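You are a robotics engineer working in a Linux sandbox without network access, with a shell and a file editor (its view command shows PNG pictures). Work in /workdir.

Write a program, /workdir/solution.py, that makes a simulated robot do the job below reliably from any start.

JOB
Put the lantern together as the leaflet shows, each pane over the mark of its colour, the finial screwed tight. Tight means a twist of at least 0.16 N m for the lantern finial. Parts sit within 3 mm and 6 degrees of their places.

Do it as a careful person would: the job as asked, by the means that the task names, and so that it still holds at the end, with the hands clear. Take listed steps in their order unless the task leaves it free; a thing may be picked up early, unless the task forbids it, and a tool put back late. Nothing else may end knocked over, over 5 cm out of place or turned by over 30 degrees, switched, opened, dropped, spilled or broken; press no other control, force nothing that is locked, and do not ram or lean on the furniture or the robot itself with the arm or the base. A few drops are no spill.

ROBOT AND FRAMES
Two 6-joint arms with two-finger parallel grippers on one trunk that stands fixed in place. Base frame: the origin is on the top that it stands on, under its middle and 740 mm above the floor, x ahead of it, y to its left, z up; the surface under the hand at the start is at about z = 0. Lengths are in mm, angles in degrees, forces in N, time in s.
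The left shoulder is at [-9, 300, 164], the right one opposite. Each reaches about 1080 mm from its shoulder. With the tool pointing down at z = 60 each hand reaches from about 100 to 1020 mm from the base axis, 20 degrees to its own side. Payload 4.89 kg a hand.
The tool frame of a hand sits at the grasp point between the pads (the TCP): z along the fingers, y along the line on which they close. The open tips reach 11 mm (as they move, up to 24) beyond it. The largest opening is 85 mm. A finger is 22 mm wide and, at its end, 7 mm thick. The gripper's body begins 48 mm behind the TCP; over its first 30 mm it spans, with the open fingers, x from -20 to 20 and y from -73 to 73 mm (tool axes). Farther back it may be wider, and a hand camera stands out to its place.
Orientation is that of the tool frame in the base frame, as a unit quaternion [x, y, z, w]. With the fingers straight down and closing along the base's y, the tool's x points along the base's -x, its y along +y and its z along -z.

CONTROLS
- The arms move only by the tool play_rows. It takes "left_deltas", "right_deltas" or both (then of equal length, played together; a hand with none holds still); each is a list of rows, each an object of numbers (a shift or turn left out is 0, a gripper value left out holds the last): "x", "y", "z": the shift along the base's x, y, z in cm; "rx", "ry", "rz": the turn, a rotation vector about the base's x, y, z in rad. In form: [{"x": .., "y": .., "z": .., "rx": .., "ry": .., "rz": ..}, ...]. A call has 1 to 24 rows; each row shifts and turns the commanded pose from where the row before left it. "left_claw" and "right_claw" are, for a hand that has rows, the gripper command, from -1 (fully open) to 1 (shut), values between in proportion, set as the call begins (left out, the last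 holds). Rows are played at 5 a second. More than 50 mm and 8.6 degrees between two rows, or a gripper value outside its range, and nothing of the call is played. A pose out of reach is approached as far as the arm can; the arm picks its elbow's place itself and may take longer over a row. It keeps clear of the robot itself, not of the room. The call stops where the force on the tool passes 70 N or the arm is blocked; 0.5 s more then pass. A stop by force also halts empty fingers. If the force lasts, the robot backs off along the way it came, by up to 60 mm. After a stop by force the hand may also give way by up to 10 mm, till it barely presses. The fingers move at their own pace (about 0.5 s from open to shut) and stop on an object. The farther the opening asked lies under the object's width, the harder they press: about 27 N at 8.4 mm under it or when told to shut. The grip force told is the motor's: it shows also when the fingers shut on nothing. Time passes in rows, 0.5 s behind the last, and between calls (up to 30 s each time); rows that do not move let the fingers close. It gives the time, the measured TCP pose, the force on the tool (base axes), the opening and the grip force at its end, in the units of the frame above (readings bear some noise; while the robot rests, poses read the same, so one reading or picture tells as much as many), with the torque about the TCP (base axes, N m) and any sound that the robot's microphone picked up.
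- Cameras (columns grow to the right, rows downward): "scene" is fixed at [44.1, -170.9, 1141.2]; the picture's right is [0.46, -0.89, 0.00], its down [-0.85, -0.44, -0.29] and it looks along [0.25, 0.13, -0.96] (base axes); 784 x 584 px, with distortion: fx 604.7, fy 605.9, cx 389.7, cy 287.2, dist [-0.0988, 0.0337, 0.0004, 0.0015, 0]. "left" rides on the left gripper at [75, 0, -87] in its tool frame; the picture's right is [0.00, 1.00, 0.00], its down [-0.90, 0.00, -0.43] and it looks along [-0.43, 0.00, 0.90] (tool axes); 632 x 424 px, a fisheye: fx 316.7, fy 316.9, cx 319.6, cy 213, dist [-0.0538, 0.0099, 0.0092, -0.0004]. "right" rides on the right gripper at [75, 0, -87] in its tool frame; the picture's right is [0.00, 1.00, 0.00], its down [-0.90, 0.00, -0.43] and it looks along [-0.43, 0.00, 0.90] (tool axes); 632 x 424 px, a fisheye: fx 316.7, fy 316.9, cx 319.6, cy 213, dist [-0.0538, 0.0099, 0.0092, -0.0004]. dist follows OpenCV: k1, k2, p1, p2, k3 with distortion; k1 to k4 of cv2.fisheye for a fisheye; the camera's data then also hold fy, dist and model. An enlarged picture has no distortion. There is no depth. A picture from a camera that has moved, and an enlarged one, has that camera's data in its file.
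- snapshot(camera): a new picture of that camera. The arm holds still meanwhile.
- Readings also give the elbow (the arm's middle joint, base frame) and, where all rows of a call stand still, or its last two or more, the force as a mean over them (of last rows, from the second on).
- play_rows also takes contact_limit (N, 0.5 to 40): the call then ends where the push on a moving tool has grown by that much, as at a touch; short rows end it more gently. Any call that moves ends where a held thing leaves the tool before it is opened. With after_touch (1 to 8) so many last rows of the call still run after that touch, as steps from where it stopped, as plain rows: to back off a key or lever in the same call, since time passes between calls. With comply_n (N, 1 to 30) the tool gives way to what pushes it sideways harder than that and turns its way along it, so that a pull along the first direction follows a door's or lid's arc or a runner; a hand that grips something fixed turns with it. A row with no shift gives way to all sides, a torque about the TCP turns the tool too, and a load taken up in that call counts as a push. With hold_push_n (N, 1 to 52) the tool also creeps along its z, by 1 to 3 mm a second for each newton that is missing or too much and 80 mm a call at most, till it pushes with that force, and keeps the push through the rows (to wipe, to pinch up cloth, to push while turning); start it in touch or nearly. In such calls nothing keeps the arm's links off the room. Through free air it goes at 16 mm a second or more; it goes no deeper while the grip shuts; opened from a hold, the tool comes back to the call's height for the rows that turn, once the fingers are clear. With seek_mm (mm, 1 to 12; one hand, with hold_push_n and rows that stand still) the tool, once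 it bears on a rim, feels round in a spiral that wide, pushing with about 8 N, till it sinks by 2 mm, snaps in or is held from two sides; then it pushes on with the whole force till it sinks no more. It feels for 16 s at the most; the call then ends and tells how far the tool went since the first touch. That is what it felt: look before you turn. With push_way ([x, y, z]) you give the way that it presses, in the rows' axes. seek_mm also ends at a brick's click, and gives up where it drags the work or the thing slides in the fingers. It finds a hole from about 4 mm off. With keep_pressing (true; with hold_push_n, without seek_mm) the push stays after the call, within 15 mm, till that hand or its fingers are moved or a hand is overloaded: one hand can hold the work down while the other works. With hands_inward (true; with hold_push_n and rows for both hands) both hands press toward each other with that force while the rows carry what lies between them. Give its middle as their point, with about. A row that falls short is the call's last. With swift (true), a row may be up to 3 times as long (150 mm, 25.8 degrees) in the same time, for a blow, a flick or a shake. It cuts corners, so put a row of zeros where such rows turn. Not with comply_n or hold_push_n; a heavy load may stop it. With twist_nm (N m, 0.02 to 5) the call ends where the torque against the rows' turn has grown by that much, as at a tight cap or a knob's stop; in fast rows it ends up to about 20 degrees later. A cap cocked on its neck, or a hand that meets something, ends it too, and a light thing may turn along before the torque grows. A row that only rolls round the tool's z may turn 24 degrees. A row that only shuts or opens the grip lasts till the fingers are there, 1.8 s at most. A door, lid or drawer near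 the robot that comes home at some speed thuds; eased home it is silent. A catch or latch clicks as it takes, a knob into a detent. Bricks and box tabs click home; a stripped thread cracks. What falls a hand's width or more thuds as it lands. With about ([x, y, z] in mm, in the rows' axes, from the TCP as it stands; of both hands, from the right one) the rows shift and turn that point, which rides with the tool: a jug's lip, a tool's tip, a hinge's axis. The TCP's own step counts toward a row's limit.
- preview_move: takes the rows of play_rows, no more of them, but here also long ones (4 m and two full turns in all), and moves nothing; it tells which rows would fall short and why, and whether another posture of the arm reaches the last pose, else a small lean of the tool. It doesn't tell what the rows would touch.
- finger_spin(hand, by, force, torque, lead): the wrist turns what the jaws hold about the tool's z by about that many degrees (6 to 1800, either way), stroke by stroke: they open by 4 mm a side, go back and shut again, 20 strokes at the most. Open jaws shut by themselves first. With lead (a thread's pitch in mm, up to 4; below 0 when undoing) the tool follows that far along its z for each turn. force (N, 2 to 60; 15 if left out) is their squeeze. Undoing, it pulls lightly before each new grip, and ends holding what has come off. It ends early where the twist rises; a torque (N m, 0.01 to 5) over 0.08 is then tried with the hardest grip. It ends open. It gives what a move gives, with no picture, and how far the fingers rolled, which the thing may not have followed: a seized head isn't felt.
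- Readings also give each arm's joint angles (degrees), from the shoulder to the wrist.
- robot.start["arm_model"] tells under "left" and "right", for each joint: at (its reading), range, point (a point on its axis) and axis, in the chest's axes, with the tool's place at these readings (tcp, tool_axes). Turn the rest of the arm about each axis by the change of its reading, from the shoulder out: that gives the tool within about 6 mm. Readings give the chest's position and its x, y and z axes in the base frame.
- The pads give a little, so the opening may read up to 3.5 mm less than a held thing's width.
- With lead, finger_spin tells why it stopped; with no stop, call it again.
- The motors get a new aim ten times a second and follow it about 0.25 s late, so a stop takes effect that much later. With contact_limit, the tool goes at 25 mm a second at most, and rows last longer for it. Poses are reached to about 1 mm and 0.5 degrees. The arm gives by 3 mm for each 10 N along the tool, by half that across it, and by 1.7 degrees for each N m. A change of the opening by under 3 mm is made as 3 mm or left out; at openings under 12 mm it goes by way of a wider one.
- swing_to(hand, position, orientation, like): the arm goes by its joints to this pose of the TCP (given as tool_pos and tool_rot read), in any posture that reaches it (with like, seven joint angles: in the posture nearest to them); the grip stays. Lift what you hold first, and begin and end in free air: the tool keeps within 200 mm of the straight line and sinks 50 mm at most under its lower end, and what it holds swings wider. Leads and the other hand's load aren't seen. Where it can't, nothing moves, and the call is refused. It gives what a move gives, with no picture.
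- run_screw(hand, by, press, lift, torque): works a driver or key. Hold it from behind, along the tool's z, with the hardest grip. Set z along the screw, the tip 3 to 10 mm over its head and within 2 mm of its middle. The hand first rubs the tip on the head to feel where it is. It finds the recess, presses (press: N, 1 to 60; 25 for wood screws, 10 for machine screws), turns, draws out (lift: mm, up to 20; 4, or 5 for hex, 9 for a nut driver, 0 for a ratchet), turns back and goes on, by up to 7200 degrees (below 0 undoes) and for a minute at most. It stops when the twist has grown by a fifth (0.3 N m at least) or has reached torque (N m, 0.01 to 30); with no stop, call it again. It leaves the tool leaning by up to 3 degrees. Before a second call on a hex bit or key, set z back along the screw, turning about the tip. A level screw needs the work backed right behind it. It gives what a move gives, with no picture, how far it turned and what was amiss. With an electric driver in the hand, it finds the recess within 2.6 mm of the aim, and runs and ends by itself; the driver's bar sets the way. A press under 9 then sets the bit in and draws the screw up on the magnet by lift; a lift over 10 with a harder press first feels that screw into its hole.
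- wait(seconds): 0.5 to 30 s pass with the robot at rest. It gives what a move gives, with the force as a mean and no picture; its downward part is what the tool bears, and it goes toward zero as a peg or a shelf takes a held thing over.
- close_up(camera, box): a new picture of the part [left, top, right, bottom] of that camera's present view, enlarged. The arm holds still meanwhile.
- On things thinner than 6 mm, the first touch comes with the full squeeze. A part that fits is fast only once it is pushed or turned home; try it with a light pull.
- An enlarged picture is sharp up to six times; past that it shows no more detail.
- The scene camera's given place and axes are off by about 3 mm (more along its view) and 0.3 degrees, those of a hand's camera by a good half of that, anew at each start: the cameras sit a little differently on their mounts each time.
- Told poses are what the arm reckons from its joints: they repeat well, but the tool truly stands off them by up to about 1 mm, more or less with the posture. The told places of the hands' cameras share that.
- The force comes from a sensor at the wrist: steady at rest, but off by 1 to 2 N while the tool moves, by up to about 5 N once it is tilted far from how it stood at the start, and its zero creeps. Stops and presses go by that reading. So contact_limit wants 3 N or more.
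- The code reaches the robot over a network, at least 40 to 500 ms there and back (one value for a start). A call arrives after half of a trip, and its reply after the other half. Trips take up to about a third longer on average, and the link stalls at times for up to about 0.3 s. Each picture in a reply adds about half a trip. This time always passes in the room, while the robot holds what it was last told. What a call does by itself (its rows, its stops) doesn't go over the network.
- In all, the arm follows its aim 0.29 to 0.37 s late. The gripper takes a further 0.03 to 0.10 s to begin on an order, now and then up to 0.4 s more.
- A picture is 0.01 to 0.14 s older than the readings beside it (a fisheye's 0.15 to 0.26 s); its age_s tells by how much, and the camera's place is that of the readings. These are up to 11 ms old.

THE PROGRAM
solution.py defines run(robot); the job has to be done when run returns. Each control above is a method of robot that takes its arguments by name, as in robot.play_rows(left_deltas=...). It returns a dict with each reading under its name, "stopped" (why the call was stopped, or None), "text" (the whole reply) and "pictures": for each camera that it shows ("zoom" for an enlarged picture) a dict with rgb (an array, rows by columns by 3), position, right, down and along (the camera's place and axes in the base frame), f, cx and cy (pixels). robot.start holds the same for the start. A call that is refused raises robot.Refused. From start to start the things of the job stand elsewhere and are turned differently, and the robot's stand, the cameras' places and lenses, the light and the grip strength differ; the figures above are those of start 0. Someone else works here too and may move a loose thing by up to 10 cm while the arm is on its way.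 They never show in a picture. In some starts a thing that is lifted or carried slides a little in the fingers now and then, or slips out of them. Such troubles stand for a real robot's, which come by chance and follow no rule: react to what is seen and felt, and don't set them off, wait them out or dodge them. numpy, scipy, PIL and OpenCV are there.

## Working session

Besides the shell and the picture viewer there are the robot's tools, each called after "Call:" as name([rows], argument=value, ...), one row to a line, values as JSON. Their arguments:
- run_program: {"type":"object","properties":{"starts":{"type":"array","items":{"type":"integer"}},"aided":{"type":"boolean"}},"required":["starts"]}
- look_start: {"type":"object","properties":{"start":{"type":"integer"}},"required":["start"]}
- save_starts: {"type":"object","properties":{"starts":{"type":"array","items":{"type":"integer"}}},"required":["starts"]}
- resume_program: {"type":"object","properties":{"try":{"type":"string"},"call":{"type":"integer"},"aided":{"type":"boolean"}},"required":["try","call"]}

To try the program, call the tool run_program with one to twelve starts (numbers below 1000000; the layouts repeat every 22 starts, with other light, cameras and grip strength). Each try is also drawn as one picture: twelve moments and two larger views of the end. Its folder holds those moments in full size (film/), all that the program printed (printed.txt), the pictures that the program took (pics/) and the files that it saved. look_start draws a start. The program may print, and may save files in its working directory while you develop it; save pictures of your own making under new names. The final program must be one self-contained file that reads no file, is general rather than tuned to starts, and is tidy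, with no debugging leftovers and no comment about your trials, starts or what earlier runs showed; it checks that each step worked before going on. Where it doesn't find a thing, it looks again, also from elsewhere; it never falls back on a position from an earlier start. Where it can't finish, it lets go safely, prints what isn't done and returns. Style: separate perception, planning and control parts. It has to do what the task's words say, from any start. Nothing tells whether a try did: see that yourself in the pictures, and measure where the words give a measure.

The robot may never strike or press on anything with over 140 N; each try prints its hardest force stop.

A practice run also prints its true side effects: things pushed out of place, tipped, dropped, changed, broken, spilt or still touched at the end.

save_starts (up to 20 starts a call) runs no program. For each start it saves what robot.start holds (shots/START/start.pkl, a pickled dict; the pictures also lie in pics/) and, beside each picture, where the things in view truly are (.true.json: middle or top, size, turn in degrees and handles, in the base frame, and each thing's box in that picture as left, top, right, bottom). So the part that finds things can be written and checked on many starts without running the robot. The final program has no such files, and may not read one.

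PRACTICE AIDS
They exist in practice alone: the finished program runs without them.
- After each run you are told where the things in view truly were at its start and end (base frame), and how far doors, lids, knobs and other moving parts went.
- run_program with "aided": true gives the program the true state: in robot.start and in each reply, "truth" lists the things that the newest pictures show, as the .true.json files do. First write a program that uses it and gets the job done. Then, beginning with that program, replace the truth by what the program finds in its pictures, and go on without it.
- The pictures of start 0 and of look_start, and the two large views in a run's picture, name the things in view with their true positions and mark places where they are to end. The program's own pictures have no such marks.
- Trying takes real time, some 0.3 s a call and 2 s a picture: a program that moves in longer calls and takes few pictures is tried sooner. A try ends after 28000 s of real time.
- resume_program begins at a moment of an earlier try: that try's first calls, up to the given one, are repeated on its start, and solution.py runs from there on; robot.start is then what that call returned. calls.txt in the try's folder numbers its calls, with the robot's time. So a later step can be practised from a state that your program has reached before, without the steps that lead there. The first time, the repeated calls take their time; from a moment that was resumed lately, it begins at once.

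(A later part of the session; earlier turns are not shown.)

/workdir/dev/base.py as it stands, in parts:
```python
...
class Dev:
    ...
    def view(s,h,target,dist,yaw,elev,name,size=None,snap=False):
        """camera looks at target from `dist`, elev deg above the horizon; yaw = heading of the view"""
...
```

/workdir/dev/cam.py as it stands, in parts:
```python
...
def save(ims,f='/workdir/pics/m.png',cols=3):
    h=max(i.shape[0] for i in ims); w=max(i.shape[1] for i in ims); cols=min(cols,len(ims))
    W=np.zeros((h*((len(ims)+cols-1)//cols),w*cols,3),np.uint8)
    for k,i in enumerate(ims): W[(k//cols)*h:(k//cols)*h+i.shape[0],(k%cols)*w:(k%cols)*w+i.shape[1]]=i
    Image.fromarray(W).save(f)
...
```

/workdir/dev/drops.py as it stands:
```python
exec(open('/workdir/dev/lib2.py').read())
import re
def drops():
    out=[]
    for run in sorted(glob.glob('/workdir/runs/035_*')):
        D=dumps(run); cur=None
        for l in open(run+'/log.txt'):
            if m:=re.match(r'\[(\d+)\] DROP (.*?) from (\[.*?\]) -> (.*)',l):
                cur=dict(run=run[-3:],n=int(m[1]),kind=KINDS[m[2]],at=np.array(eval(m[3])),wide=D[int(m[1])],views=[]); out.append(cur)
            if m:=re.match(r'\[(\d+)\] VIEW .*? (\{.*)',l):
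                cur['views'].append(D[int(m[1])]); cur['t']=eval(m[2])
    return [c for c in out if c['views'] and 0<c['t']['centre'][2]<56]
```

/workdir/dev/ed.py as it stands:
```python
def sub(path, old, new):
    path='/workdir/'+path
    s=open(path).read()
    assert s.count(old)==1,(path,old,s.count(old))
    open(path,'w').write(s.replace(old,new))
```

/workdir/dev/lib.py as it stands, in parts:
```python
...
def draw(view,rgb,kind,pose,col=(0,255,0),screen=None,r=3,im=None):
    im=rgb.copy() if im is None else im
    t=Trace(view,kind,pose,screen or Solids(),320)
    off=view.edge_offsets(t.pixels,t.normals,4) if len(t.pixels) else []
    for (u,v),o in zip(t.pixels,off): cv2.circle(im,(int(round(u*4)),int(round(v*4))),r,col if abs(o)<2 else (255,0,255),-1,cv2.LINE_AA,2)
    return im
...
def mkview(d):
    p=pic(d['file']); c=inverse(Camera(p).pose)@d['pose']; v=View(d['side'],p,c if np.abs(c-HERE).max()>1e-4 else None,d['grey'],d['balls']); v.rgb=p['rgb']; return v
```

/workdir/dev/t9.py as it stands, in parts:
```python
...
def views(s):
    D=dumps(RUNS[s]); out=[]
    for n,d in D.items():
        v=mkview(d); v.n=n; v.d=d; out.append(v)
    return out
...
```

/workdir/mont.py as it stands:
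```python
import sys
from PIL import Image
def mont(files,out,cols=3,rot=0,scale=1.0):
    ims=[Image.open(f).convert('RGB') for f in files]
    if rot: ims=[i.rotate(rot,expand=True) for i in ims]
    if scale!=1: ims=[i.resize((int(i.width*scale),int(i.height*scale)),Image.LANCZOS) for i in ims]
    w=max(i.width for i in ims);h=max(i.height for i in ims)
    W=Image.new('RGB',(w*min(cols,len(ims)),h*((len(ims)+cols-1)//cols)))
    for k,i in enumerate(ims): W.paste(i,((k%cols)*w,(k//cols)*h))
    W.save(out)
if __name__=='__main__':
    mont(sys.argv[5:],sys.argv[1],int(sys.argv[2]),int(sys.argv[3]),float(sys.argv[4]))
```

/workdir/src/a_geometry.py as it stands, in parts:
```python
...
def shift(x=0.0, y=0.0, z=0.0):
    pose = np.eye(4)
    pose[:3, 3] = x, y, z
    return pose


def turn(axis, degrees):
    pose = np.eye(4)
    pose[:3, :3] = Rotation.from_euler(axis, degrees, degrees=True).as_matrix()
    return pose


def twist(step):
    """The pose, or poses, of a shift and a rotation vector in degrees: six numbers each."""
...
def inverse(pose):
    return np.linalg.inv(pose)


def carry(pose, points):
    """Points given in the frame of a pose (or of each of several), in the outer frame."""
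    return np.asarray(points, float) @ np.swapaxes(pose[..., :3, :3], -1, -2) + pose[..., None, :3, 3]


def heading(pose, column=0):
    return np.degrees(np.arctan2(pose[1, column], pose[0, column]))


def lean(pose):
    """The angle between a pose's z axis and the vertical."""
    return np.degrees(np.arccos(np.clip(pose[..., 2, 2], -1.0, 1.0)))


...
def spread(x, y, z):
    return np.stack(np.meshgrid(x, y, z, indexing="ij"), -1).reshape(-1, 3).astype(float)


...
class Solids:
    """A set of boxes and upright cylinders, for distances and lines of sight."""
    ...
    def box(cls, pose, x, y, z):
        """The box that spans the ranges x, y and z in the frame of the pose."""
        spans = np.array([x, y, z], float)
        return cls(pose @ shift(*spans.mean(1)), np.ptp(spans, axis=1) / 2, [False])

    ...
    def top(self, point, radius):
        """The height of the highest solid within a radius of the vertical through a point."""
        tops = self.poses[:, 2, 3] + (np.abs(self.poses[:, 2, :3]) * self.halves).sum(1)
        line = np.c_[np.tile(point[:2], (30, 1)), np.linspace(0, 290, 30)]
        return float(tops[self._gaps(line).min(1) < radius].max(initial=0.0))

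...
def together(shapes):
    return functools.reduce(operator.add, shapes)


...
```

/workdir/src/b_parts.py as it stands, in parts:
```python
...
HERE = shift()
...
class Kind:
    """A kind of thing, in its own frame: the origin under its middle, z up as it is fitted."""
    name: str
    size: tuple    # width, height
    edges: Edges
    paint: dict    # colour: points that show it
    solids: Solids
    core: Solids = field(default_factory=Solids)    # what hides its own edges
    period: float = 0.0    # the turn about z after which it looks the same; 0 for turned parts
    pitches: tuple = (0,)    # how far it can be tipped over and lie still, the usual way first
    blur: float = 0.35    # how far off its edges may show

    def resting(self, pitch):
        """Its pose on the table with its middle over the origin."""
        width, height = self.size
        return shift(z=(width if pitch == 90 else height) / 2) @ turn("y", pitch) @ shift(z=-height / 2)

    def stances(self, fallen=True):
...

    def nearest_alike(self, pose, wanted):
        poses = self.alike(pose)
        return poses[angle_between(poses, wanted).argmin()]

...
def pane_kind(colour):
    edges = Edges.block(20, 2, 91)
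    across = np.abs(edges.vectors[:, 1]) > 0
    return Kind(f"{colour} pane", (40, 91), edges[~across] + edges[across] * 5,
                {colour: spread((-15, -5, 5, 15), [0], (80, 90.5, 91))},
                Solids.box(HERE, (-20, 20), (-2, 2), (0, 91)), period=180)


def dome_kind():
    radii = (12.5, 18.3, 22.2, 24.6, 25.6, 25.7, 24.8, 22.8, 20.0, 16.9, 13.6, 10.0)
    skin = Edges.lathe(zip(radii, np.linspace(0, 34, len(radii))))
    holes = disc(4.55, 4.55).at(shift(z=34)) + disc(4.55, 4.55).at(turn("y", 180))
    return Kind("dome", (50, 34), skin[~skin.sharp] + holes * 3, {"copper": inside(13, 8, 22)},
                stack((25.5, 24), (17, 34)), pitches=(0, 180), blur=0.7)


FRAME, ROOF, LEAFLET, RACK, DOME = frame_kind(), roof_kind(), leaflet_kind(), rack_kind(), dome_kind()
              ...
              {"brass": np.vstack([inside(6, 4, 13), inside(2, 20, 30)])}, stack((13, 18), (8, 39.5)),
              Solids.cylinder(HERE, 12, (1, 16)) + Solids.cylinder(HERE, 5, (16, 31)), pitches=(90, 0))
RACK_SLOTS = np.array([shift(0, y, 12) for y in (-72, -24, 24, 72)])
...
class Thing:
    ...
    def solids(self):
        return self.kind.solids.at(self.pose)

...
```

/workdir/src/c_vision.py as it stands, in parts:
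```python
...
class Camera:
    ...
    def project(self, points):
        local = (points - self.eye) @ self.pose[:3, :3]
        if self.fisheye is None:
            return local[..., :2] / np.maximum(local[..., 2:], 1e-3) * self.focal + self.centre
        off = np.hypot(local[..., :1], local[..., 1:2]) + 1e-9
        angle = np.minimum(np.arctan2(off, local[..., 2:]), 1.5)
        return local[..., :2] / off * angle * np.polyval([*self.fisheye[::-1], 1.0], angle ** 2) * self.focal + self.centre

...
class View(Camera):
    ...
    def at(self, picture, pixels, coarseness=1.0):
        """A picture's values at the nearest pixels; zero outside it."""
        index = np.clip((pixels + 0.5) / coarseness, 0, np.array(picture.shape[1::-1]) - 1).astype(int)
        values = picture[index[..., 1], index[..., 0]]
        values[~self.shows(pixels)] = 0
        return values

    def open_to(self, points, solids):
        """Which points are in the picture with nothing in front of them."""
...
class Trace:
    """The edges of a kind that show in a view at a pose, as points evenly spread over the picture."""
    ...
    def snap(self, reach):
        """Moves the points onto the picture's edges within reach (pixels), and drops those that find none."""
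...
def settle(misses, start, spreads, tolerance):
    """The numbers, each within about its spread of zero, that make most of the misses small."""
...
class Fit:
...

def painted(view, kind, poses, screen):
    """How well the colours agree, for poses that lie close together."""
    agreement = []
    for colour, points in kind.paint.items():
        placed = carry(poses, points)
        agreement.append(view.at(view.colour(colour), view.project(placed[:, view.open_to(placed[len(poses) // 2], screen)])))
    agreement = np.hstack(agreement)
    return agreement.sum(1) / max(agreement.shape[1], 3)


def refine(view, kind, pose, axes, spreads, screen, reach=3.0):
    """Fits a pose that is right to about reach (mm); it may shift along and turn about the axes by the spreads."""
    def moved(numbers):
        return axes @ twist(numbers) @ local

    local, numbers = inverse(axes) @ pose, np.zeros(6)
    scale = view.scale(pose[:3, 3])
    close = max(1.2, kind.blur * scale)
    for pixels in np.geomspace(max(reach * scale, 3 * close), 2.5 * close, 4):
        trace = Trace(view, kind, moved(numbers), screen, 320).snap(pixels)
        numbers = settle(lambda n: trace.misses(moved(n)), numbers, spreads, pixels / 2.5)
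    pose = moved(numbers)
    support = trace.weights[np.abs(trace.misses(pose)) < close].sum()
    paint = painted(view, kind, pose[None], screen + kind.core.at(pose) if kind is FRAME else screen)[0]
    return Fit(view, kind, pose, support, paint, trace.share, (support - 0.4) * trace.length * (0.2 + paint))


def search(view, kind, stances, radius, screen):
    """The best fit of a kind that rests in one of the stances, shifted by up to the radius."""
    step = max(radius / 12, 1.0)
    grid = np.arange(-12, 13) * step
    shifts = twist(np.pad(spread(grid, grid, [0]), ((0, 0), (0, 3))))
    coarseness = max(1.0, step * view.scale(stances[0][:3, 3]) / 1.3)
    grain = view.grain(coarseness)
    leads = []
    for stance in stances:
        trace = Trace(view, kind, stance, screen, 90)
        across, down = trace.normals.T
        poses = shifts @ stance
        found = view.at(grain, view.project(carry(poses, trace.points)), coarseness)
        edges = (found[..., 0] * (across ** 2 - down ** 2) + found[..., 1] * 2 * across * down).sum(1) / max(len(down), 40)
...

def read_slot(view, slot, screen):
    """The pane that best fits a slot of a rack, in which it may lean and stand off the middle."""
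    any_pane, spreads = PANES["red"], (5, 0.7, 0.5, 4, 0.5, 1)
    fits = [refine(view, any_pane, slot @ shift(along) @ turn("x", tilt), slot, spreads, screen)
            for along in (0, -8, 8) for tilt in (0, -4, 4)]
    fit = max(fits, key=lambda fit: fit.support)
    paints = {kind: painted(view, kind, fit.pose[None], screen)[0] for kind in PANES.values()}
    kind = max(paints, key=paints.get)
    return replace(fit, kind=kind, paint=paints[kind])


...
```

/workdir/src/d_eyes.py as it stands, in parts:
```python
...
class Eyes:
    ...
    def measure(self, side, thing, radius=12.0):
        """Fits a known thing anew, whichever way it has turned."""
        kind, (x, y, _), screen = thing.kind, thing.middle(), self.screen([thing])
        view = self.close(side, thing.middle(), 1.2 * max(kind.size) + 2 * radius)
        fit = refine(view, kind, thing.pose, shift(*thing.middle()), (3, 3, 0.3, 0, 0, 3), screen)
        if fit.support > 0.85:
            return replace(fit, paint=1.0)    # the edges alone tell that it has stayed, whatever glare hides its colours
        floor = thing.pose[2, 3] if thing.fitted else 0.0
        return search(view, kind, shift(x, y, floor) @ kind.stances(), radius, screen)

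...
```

View /workdir/pics/m.png

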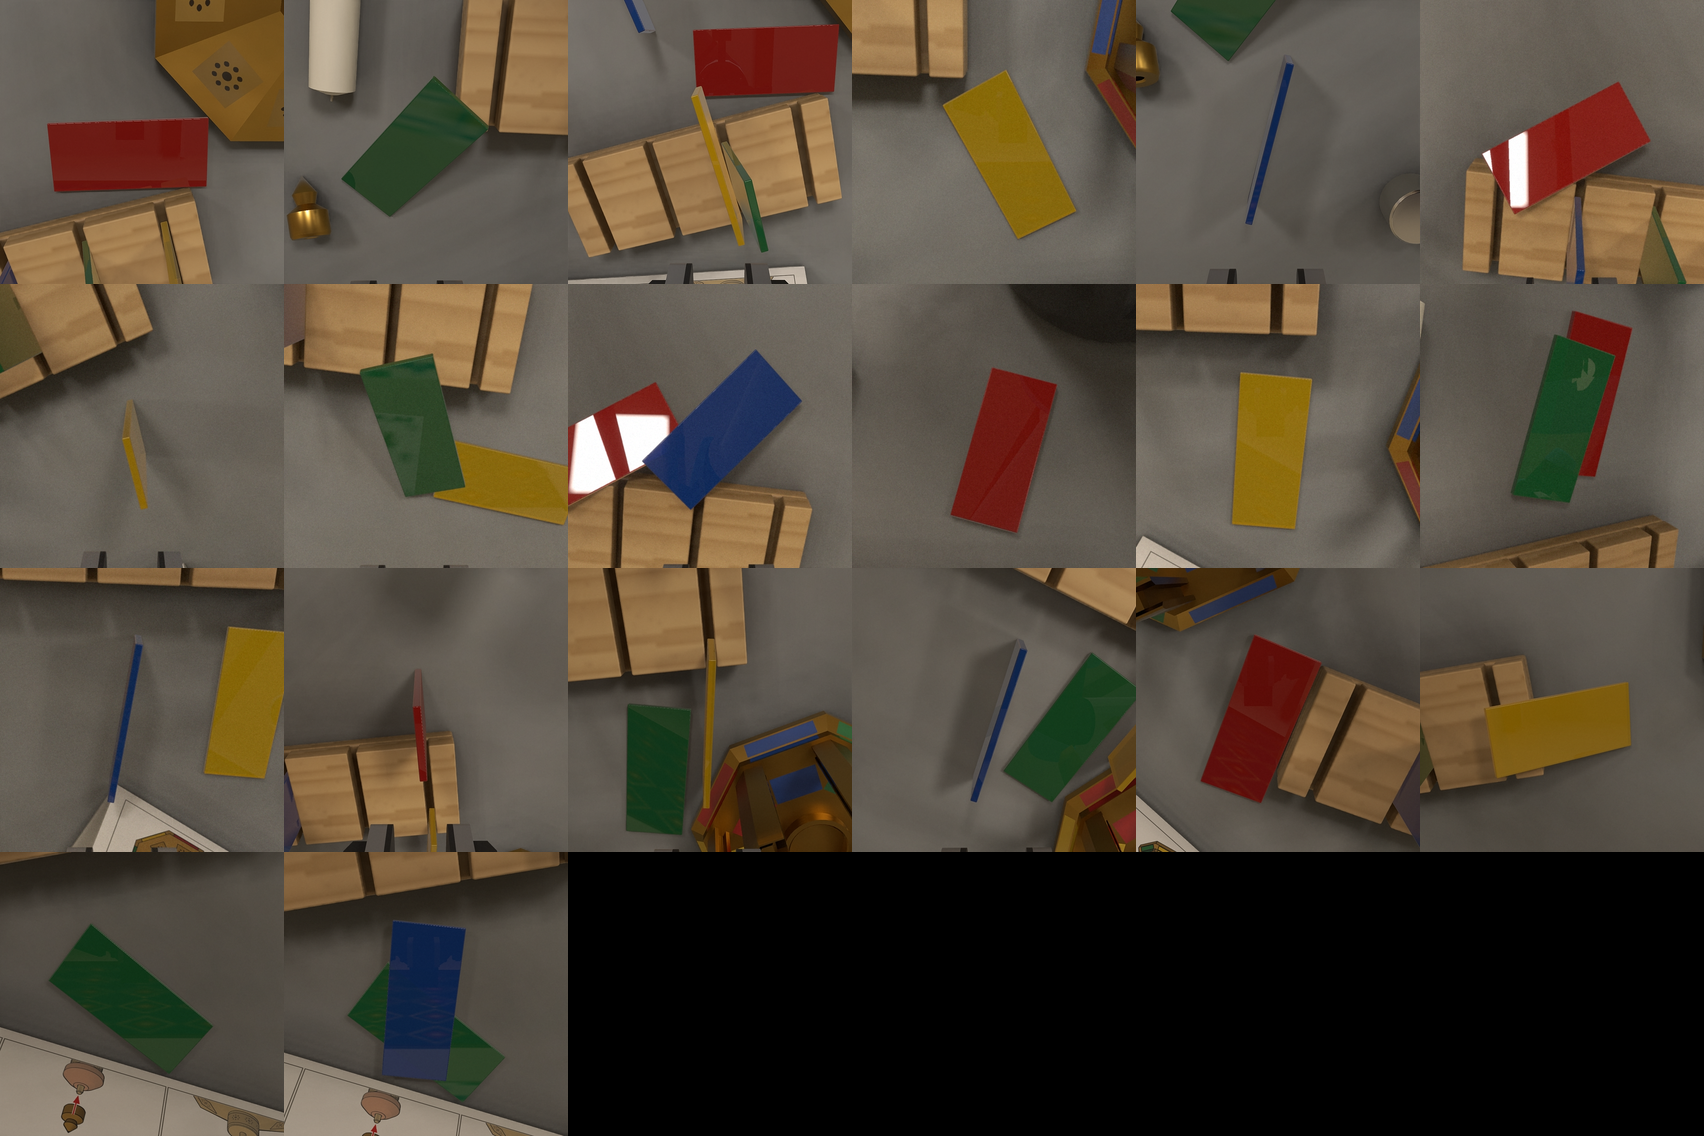

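```bash
cd /workdir && cp -r src src_034 && python3 - <<'EOF'
exec(open('/workdir/dev/ed.py').read())
# ---- parts
s=open('src/b_parts.py').read()
a=s.index('    pitches: tuple = (0,)'); b=s.index('    def nearest_alike')
s=s[:a]+'''    pitches: tuple = (0,)    # how far it is tipped over where it rests by itself, the usual way first
    spins: tuple = (0,)    # how far it is then turned about its own axis
    blur: float = 0.35    # how far off its edges may show
    tint: float = np.inf    # how far below its top it shows its colour from above

    def resting(self, pitch, spin=0):
        """Its pose on the table with its middle over the origin."""
        tipped = turn("y", pitch) @ turn("z", spin) @ shift(z=-self.size[1] / 2)
        return shift(z=-carry(tipped, self.edges.points)[:, 2].min() if pitch else self.size[1] / 2) @ tipped

    def headings(self, pose):
        """A pose turned all round the vertical through the origin, in steps small enough for a search."""
        step = min(10.0, 700 / max(self.size)) if self.period != 360 else 5.0
        return np.array([turn("z", yaw) @ pose for yaw in np.arange(0, 360 if 5 < lean(pose) < 175 else self.period or 1, step)])

    def tumbles(self):
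        """The poses in which it may come to rest after a fall, if need be leaning on something."""
        if self.spins == (0,):
            return np.vstack([self.headings(self.resting(pitch)) for pitch in range(0, 181, 18)])
        tips = [(0, 0), *itertools.product((45, 70, 90), (0, 45, 70, 90, 110, 135))]
        return np.vstack([self.headings(self.resting(*tip)) for tip in tips])

    def alike(self, pose):
        """The poses in which it rests and looks just as it does in this one."""
        if self.spins != (0,):
            flipped = shift(z=self.size[1]) @ turn("y", 180)
            return pose @ np.array([HERE, turn("z", 180), flipped, flipped @ turn("z", 180)])
        if 8 < lean(pose) < 172:
            return (shift(*pose[:3, 3]) @ turn("z", heading(pose, 2)) @ turn("y", lean(pose)))[None]
        return np.array([pose @ turn("z", yaw) for yaw in np.arange(0, 360, self.period or 15)])

'''+s[b:]
open('src/b_parts.py','w').write(s)
sub('src/b_parts.py','''                {colour: spread((-15, -5, 5, 15), [0], (80, 90.5, 91))},
                Solids.box(HERE, (-20, 20), (-2, 2), (0, 91)), period=180)''','''                {colour: spread((-19.5, -15, -5, 5, 15, 19.5), [0], (0, 0.5, 11, 28, 45, 63, 80, 90.5, 91))},
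                Solids.box(HERE, (-20, 20), (-2, 2), (0, 91)), period=180, pitches=(0, 90), spins=(0, 90), tint=13)''')
sub('src/b_parts.py','pitches=(0, 180), blur=0.7','pitches=(0, 70, 180), blur=0.7')
sub('src/b_parts.py','pitches=(90, 0))','pitches=(90, 0, 116))')

# ---- vision
s=open('src/c_vision.py').read()
a=s.index('def painted('); b=s.index('def read_slot')
s=s[:a]+'''def painted(view, kind, poses, screen):
    """How well the colours agree, for poses that lie close together."""
    agreement = []
    for colour, points in kind.paint.items():
        placed = carry(poses, points)
        middle = placed[len(poses) // 2]
        showing = view.open_to(middle, screen) & (middle[:, 2] > middle[:, 2].max() - kind.tint)
        agreement.append(view.at(view.colour(colour), view.project(placed[:, showing])))
    agreement = np.hstack(agreement)
    return agreement.sum(1) / max(agreement.shape[1], 3)


def refine(views, kind, pose, axes, spreads, screen, reach=3.0):
    """Fits a pose that is right to about reach (mm); it may shift along and turn about the axes by the spreads."""
    def moved(numbers):
        return axes @ twist(numbers) @ local

    def misses(numbers):
        pose = moved(numbers)
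        return np.concatenate([trace.misses(pose) for trace in traces])

    local, numbers = inverse(axes) @ pose, np.zeros(6)
    scale = views[0].scale(pose[:3, 3])
    close = max(1.2, kind.blur * scale)
    for pixels in np.geomspace(max(reach * scale, 3 * close), 2.5 * close, 4):
        traces = [Trace(view, kind, moved(numbers), screen, 320).snap(pixels) for view in views]
        numbers = settle(misses, numbers, spreads, pixels / 2.5)
    pose = moved(numbers)
    screen = screen + kind.core.at(pose) if kind is FRAME else screen
    marks = [(trace.weights[np.abs(trace.misses(pose)) < close].sum(), painted(trace.view, kind, pose[None], screen)[0],
              trace.share, trace.length) for trace in traces]
    support, paint, share, length = np.average(marks, axis=0, weights=[trace.share + 1e-6 for trace in traces])
    return Fit(views[0], kind, pose, support, paint, share, (support - 0.4) * length * (0.2 + paint))


def leads(view, kind, stances, radius, screen):
    """Each stance, shifted by up to the radius to where it matches the view best; the most promising first."""
    step = max(radius / 12, 1.0)
    grid = np.arange(-12, 13) * step
    shifts = twist(np.pad(spread(grid, grid, [0]), ((0, 0), (0, 3))))
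    coarseness = max(1.0, step * view.scale(stances[0][:3, 3]) / 1.3)
    grain = view.grain(coarseness)
    best = []
    for stance in stances:
        trace = Trace(view, kind, stance, screen, 90)
        across, down = trace.normals.T
        poses = shifts @ stance
        found = view.at(grain, view.project(carry(poses, trace.points)), coarseness)
        edges = (found[..., 0] * (across ** 2 - down ** 2) + found[..., 1] * 2 * across * down).sum(1) / max(len(down), 40)
        scores = (edges + 0.1) * (painted(view, kind, poses, screen) + 0.2)
        best.append((scores.max(), poses[scores.argmax()]))
    return [pose for _, pose in sorted(best, key=lambda lead: -lead[0])]


def search(view, kind, stances, radius, screen):
    """The best fit of a kind that rests in one of the stances, shifted by up to the radius."""
    spreads = (8, 8, 0.7 if view.calibrated else 4, 0, 0, 8)
    fits = [refine([view], kind, pose, shift(*kind.middle(pose)), spreads, screen, max(radius / 8, 1.5) + 1)
            for pose in leads(view, kind, stances, radius, screen)[:4]]
    return max(fits, key=lambda fit: fit.merit)


def search_fallen(views, kind, point, radius, screen):
    """The best fit of a part that the first view shows near a point, resting in any way on the table or on a rack."""
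    floors = {0.0, min(screen.top(point, radius), RACK.size[1])}
    stances = np.vstack([shift(z=floor) @ kind.tumbles() for floor in floors])
    sight = (point - views[0].eye) / (point - views[0].eye)[2]
    middles = carry(stances, [(0, 0, kind.size[1] / 2)])[:, 0]
    stances[:, :2, 3] += point[:2] + (middles[:, 2:] - point[2]) * sight[:2]
    fits = []
    for pose in leads(views[0], kind, stances, radius, screen)[:12]:
        for used in (views[:1], views, views):
            fit = refine(used, kind, pose, shift(*kind.middle(pose)), (8, 8, 3, 8, 8, 8), screen, 4)
            pose = fit.pose
        fits.append(fit)
    return max(fits, key=lambda fit: fit.merit)


'''+s[b:]
s=s.replace('fits = [refine(view, any_pane,','fits = [refine([view], any_pane,')
open('src/c_vision.py','w').write(s)
EOF
sed -i 's/refine(view, /refine([view], /' src/d_eyes.py
cat > dev/t21.py <<'EOF'
exec(open('/workdir/dev/drops.py').read())
from mont import mont
rng=np.random.default_rng(0); fs=[]
for c in drops():
    kind=c['kind']
    if sys.argv[1] not in kind.name: continue
    V=[mkview(d) for d in c['views']]; t=c['t']; d=c['views'][0]
    scr=together([Solids()]+[KINDS[a].solids.at(p) for a,p,_ in d['things']])
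    t0=time.time(); pt=np.array(t['centre'])+np.r_[rng.normal(size=2)*5,0]
    f1=search_fallen(V[:1],kind,pt,24,scr)
    f=max([search_fallen(V[k:]+V[:k],kind,kind.middle(f1.pose),16,scr) for k in range(len(V))],key=lambda f:f.merit)
    def s(f):
        m=carry(f.pose,[(0,0,{'candle':35.5}.get(kind.name,kind.size[1]/2))])[0]
        return f"s{f.support:.2f} p{f.paint:.2f} v{f.share:.2f} lean{lean(f.pose):.0f} err{np.round(m-t['centre'],1)}"
    print(c['run'],c['n'],kind.name,f"z{t['centre'][2]:.0f} T{t['tilt']} |",s(f1),'|',s(f),f'{time.time()-t0:.0f}s',flush=True)
    fn=f'/workdir/pics/r{sys.argv[1]}{len(fs)}.png'; Image.fromarray(draw(V[1],V[1].rgb,kind,f.pose,screen=scr,r=8)).save(fn); fs.append(fn)
mont(fs,f'/workdir/pics/m_{sys.argv[1]}.png',6,0,0.45)
EOF
export OMP_NUM_THREADS=1 OPENBLAS_NUM_THREADS=1; (python3 dev/t21.py pane > /tmp/a.txt 2>&1 &) ; for k in dome finial cup candle; do python3 dev/t21.py $k; done; sleep 200; cat /tmp/a.txt
```

```text
220 83 dome z17 T0 | s0.99 p1.00 v1.00 lean2 err[ 0.4 -0.2 -1.5] | s1.00 p0.98 v1.00 lean1 err[-0.7  0.3  2.1] 16s
220 171 dome z17 T0 | s0.99 p1.00 v1.00 lean1 err[-0.3  2.2 -2.3] | s0.99 p1.00 v1.00 lean1 err[-0.2  0.9  1.6] 16s
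220 192 dome z18 T171 | s1.00 p0.96 v1.00 lean10 err[-0.6 -1.4 -0.5] | s0.80 p0.93 v1.00 lean3 err[-2.4 -1.5  8.3] 16s
224 74 dome z19 T140 | s0.84 p0.96 v1.00 lean144 err[ 2.   0.8 -3.1] | s0.86 p0.94 v1.00 lean146 err[0.9 0.8 0.6] 16s
220 105 finial z13 T90 | s0.36 p1.00 v0.71 lean157 err[3.5 2.6 3.5] | s0.73 p1.00 v1.00 lean90 err[-1.3  1.3  0.5] 16s
222 103 finial z10 T116 | s0.90 p0.85 v0.91 lean116 err[-1.7 -0.  -3.6] | s0.77 p0.87 v0.97 lean116 err[-0.9  0.6  0.3] 15s
224 95 finial z13 T90 | s0.46 p0.96 v0.79 lean139 err[ 1.  -0.6 -1.3] | s0.73 p0.88 v1.00 lean92 err[ 0.5  0.2 -0.5] 16s
226 77 finial z13 T90 | s0.44 p0.91 v0.91 lean144 err[ 2.  -1.8  3.5] | s0.78 p0.87 v1.00 lean92 err[-0.4 -1.2 -1.2] 16s
220 148 cup z18 T90 | s0.91 p0.99 v1.00 lean90 err[ 1.9  0.2 -1.5] | s0.60 p0.99 v1.00 lean90 err[ 1.9 -0.1 -1.4] 15s
222 145 cup z15 T180 | s0.86 p1.00 v1.00 lean180 err[ 0.1  2.1 -6.1] | s0.73 p1.00 v1.00 lean180 err[-0.2  1.2 -1.1] 13s
224 139 cup z18 T91 | s0.89 p0.98 v0.74 lean90 err[ 0.5  0.1 -1.4] | s0.78 p0.97 v0.87 lean93 err[-0.1  0.2 -0.7] 10s
226 118 cup z18 T90 | s0.60 p0.78 v1.00 lean94 err[-0.  -1.  -2.2] | s0.77 p0.82 v1.00 lean90 err[ 0.5  0.3 -0.5] 13s
220 126 candle z36 T0 | s0.94 p0.98 v1.00 lean0 err[-0.8  1.2  1.2] | s0.81 p0.84 v1.00 lean0 err[-0.3  1.2  2.6] 14s
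222 124 candle z13 T90 | s0.84 p1.00 v1.00 lean96 err[-7.4  2.6 10.6] | s0.77 p1.00 v0.96 lean90 err[-0.7  0.4 -1.2] 14s
224 117 candle z13 T90 | s0.85 p1.00 v0.92 lean92 err[1.  2.5 7.3] | s0.67 p1.00 v0.98 lean89 err[-2.7  0.1 -0.4] 14s
226 99 candle z36 T0 | s0.92 p1.00 v1.00 lean0 err[0.5 0.8 0.9] | s0.88 p1.00 v1.00 lean0 err[0.4 0.6 1.6] 14s
222 167 red pane z2 T90 | s0.80 p0.94 v0.91 lean90 err[ 0.7  1.  -1.2] | s0.71 p0.84 v0.89 lean90 err[ 0.4  0.6 -0.3] 27s
222 213 green pane z19 T111 | s0.89 p1.00 v1.00 lean69 err[ 0.5  1.2 -3.2] | s0.71 p0.88 v1.00 lean68 err[ 0.   0.8 -0.9] 29s
222 233 blue pane z48 T90 | s0.96 p0.00 v1.00 lean90 err[ 0.7  0.8 -1.1] | s0.80 p0.00 v1.00 lean90 err[ 0.5  0.5 -1. ] 45s
222 270 yellow pane z2 T90 | s1.00 p0.88 v1.00 lean91 err[ 0.9 -0.8 -1.8] | s0.85 p0.85 v1.00 lean90 err[ 0.4 -0.9 -0.8] 29s
222 290 blue pane z20 T90 | s0.89 p0.97 v1.00 lean90 err[-0.2  0.6 -1.3] | s0.90 p0.93 v1.00 lean90 err[-0.2  0.3  0.1] 26s
224 161 red pane z21 T105 | s0.98 p0.59 v0.97 lean77 err[ 1.7  1.4 -3.6] | s0.90 p0.76 v1.00 lean105 err[ 0.7  1.4 -0.7] 27s
224 184 yellow pane z46 T0 | s0.93 p0.99 v1.00 lean0 err[ 1.7  0.7 -2.1] | s0.85 p0.85 v1.00 lean0 err[ 1.3  1.  -0.5] 27s
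224 203 green pane z20 T108 | s0.75 p1.00 v0.99 lean73 err[ 1.   0.9 -2.3] | s0.79 p0.88 v1.00 lean72 err[ 0.5  0.7 -0.6] 26s
224 226 blue pane z17 T106 | s1.00 p0.99 v1.00 lean105 err[ 0.7  1.3 -1.1] | s0.76 p0.77 v1.00 lean74 err[ 0.5  1.2 -0.3] 26s
224 249 red pane z2 T90 | s0.99 p0.97 v1.00 lean91 err[-0.   0.3 -3. ] | s0.80 p0.89 v1.00 lean89 err[ 0.2  0.5 -0.7] 26s
224 272 yellow pane z2 T90 | s1.00 p0.89 v1.00 lean89 err[ 1.   1.1 -1.1] | s0.83 p0.87 v1.00 lean90 err[ 0.7  0.7 -0.9] 27s
224 293 green pane z6 T90 | s0.99 p0.94 v1.00 lean90 err[ 0.1  1.4 -1.3] | s0.59 p0.79 v1.00 lean90 err[0.8 0.8 0. ] 28s
224 313 blue pane z20 T90 | s0.93 p0.96 v0.99 lean90 err[ 0.9  0.5 -1.5] | s0.92 p0.91 v0.98 lean90 err[ 0.7  0.4 -0.8] 26s
226 138 red pane z46 T0 | s0.91 p0.94 v1.00 lean0 err[ 0.5  0.6 -2.3] | s0.77 p0.87 v0.97 lean0 err[ 0.5  0.3 -1.5] 26s
226 168 green pane z27 T99 | s0.68 p0.80 v0.78 lean91 err[ 30.2 -20.2 -25.4] | s0.55 p0.71 v0.92 lean90 err[ 41.6 -14.9 -25.6] 31s
```

```bash
cd /workdir && cat /tmp/a.txt | tail -5; cat > dev/t19.py <<'EOF'
exec(open('/workdir/dev/drops.py').read())
from mont import mont
fs=[]
for c in drops():
    if c['kind'] is not DOME: continue
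    V=[mkview(d) for d in c['views']]; t=c['t']; print(t)
    out=[]
    for P in DOME.tumbles()[::3]:
        pose=shift(*t['centre'][:2])@P
        for _ in range(2):
            f=refine(V,DOME,pose,shift(*DOME.middle(pose)),(8,8,.7,8,8,8),Solids(),4); pose=f.pose
        out.append(f)
    for sel in (lambda f:lean(f.pose)<90,lambda f:lean(f.pose)>90):
        f=max(filter(sel,out),key=lambda f:f.merit)
        print(f'   s{f.support:.2f} lean{lean(f.pose):.0f}',np.round(DOME.middle(f.pose)-t['centre'],1),'low',round(carry(f.pose,DOME.edges.points)[:,2].min(),1))
        if t['tilt']>100:
          for v in V:
            fn=f'/workdir/pics/r{len(fs)}.png'; Image.fromarray(draw(v,v.rgb,DOME,f.pose,r=4)[120:-120,120:-120]).save(fn); fs.append(fn)
mont(fs,'/workdir/pics/m.png',3,0,0.9)
EOF
python3 dev/t19.py
```

```text
224 313 blue pane z20 T90 | s0.93 p0.96 v0.99 lean90 err[ 0.9  0.5 -1.5] | s0.92 p0.91 v0.98 lean90 err[ 0.7  0.4 -0.8] 26s
226 138 red pane z46 T0 | s0.91 p0.94 v1.00 lean0 err[ 0.5  0.6 -2.3] | s0.77 p0.87 v0.97 lean0 err[ 0.5  0.3 -1.5] 26s
226 168 green pane z27 T99 | s0.68 p0.80 v0.78 lean91 err[ 30.2 -20.2 -25.4] | s0.55 p0.71 v0.92 lean90 err[ 41.6 -14.9 -25.6] 31s
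226 190 blue pane z20 T90 | s0.94 p0.98 v1.00 lean90 err[ 0.5  0.9 -1.2] | s0.93 p0.95 v1.00 lean90 err[ 0.5  0.8 -0.8] 27s
226 212 red pane z2 T90 | s1.00 p0.91 v1.00 lean90 err[ 0.2  0.6 -2.4] | s0.86 p0.92 v0.94 lean90 err[-0.2  0.4 -0.8] 29s
{'name': 'lantern dome', 'centre': [471.0, -125.0, 17.0], 'size': [51.0, 48.0, 34.0], 'yaw': -40.0, 'tilt': 0, 'foot_top_z': [0.0, 34.0]}
   s1.00 lean1 [-0.8  0.3  2.2] low 2.2
   s0.94 lean179 [-0.9  0.  -0.4] low -0.5
{'name': 'lantern dome', 'centre': [395.0, -239.0, 17.0], 'size': [51.0, 48.0, 34.0], 'yaw': 10.0, 'tilt': 0, 'foot_top_z': [0.0, 34.0]}
   s1.00 lean1 [-0.3  0.9  2. ] low 1.9
   s0.91 lean179 [-0.5  1.  -0.6] low -0.7
{'name': 'lantern dome', 'centre': [385.0, -262.0, 18.0], 'size': [51.0, 48.0, 34.0], 'yaw': -178.0, 'tilt': 171, 'foot_top_z': [-4.0, 41.0]}
   s0.67 lean29 [-2.9 -1.7  3.1] low 0.0
   s0.86 lean175 [-2.2 -1.5  2.4] low 3.0
{'name': 'lantern dome', 'centre': [440.0, -584.0, 19.0], 'size': [51.0, 48.0, 34.0], 'yaw': 24.0, 'tilt': 140, 'foot_top_z': [-10.0, 47.0]}
   s0.78 lean36 [-0.2  3.7  4.9] low 1.9
   s0.84 lean145 [0.9 0.8 0.8] low 0.2
```

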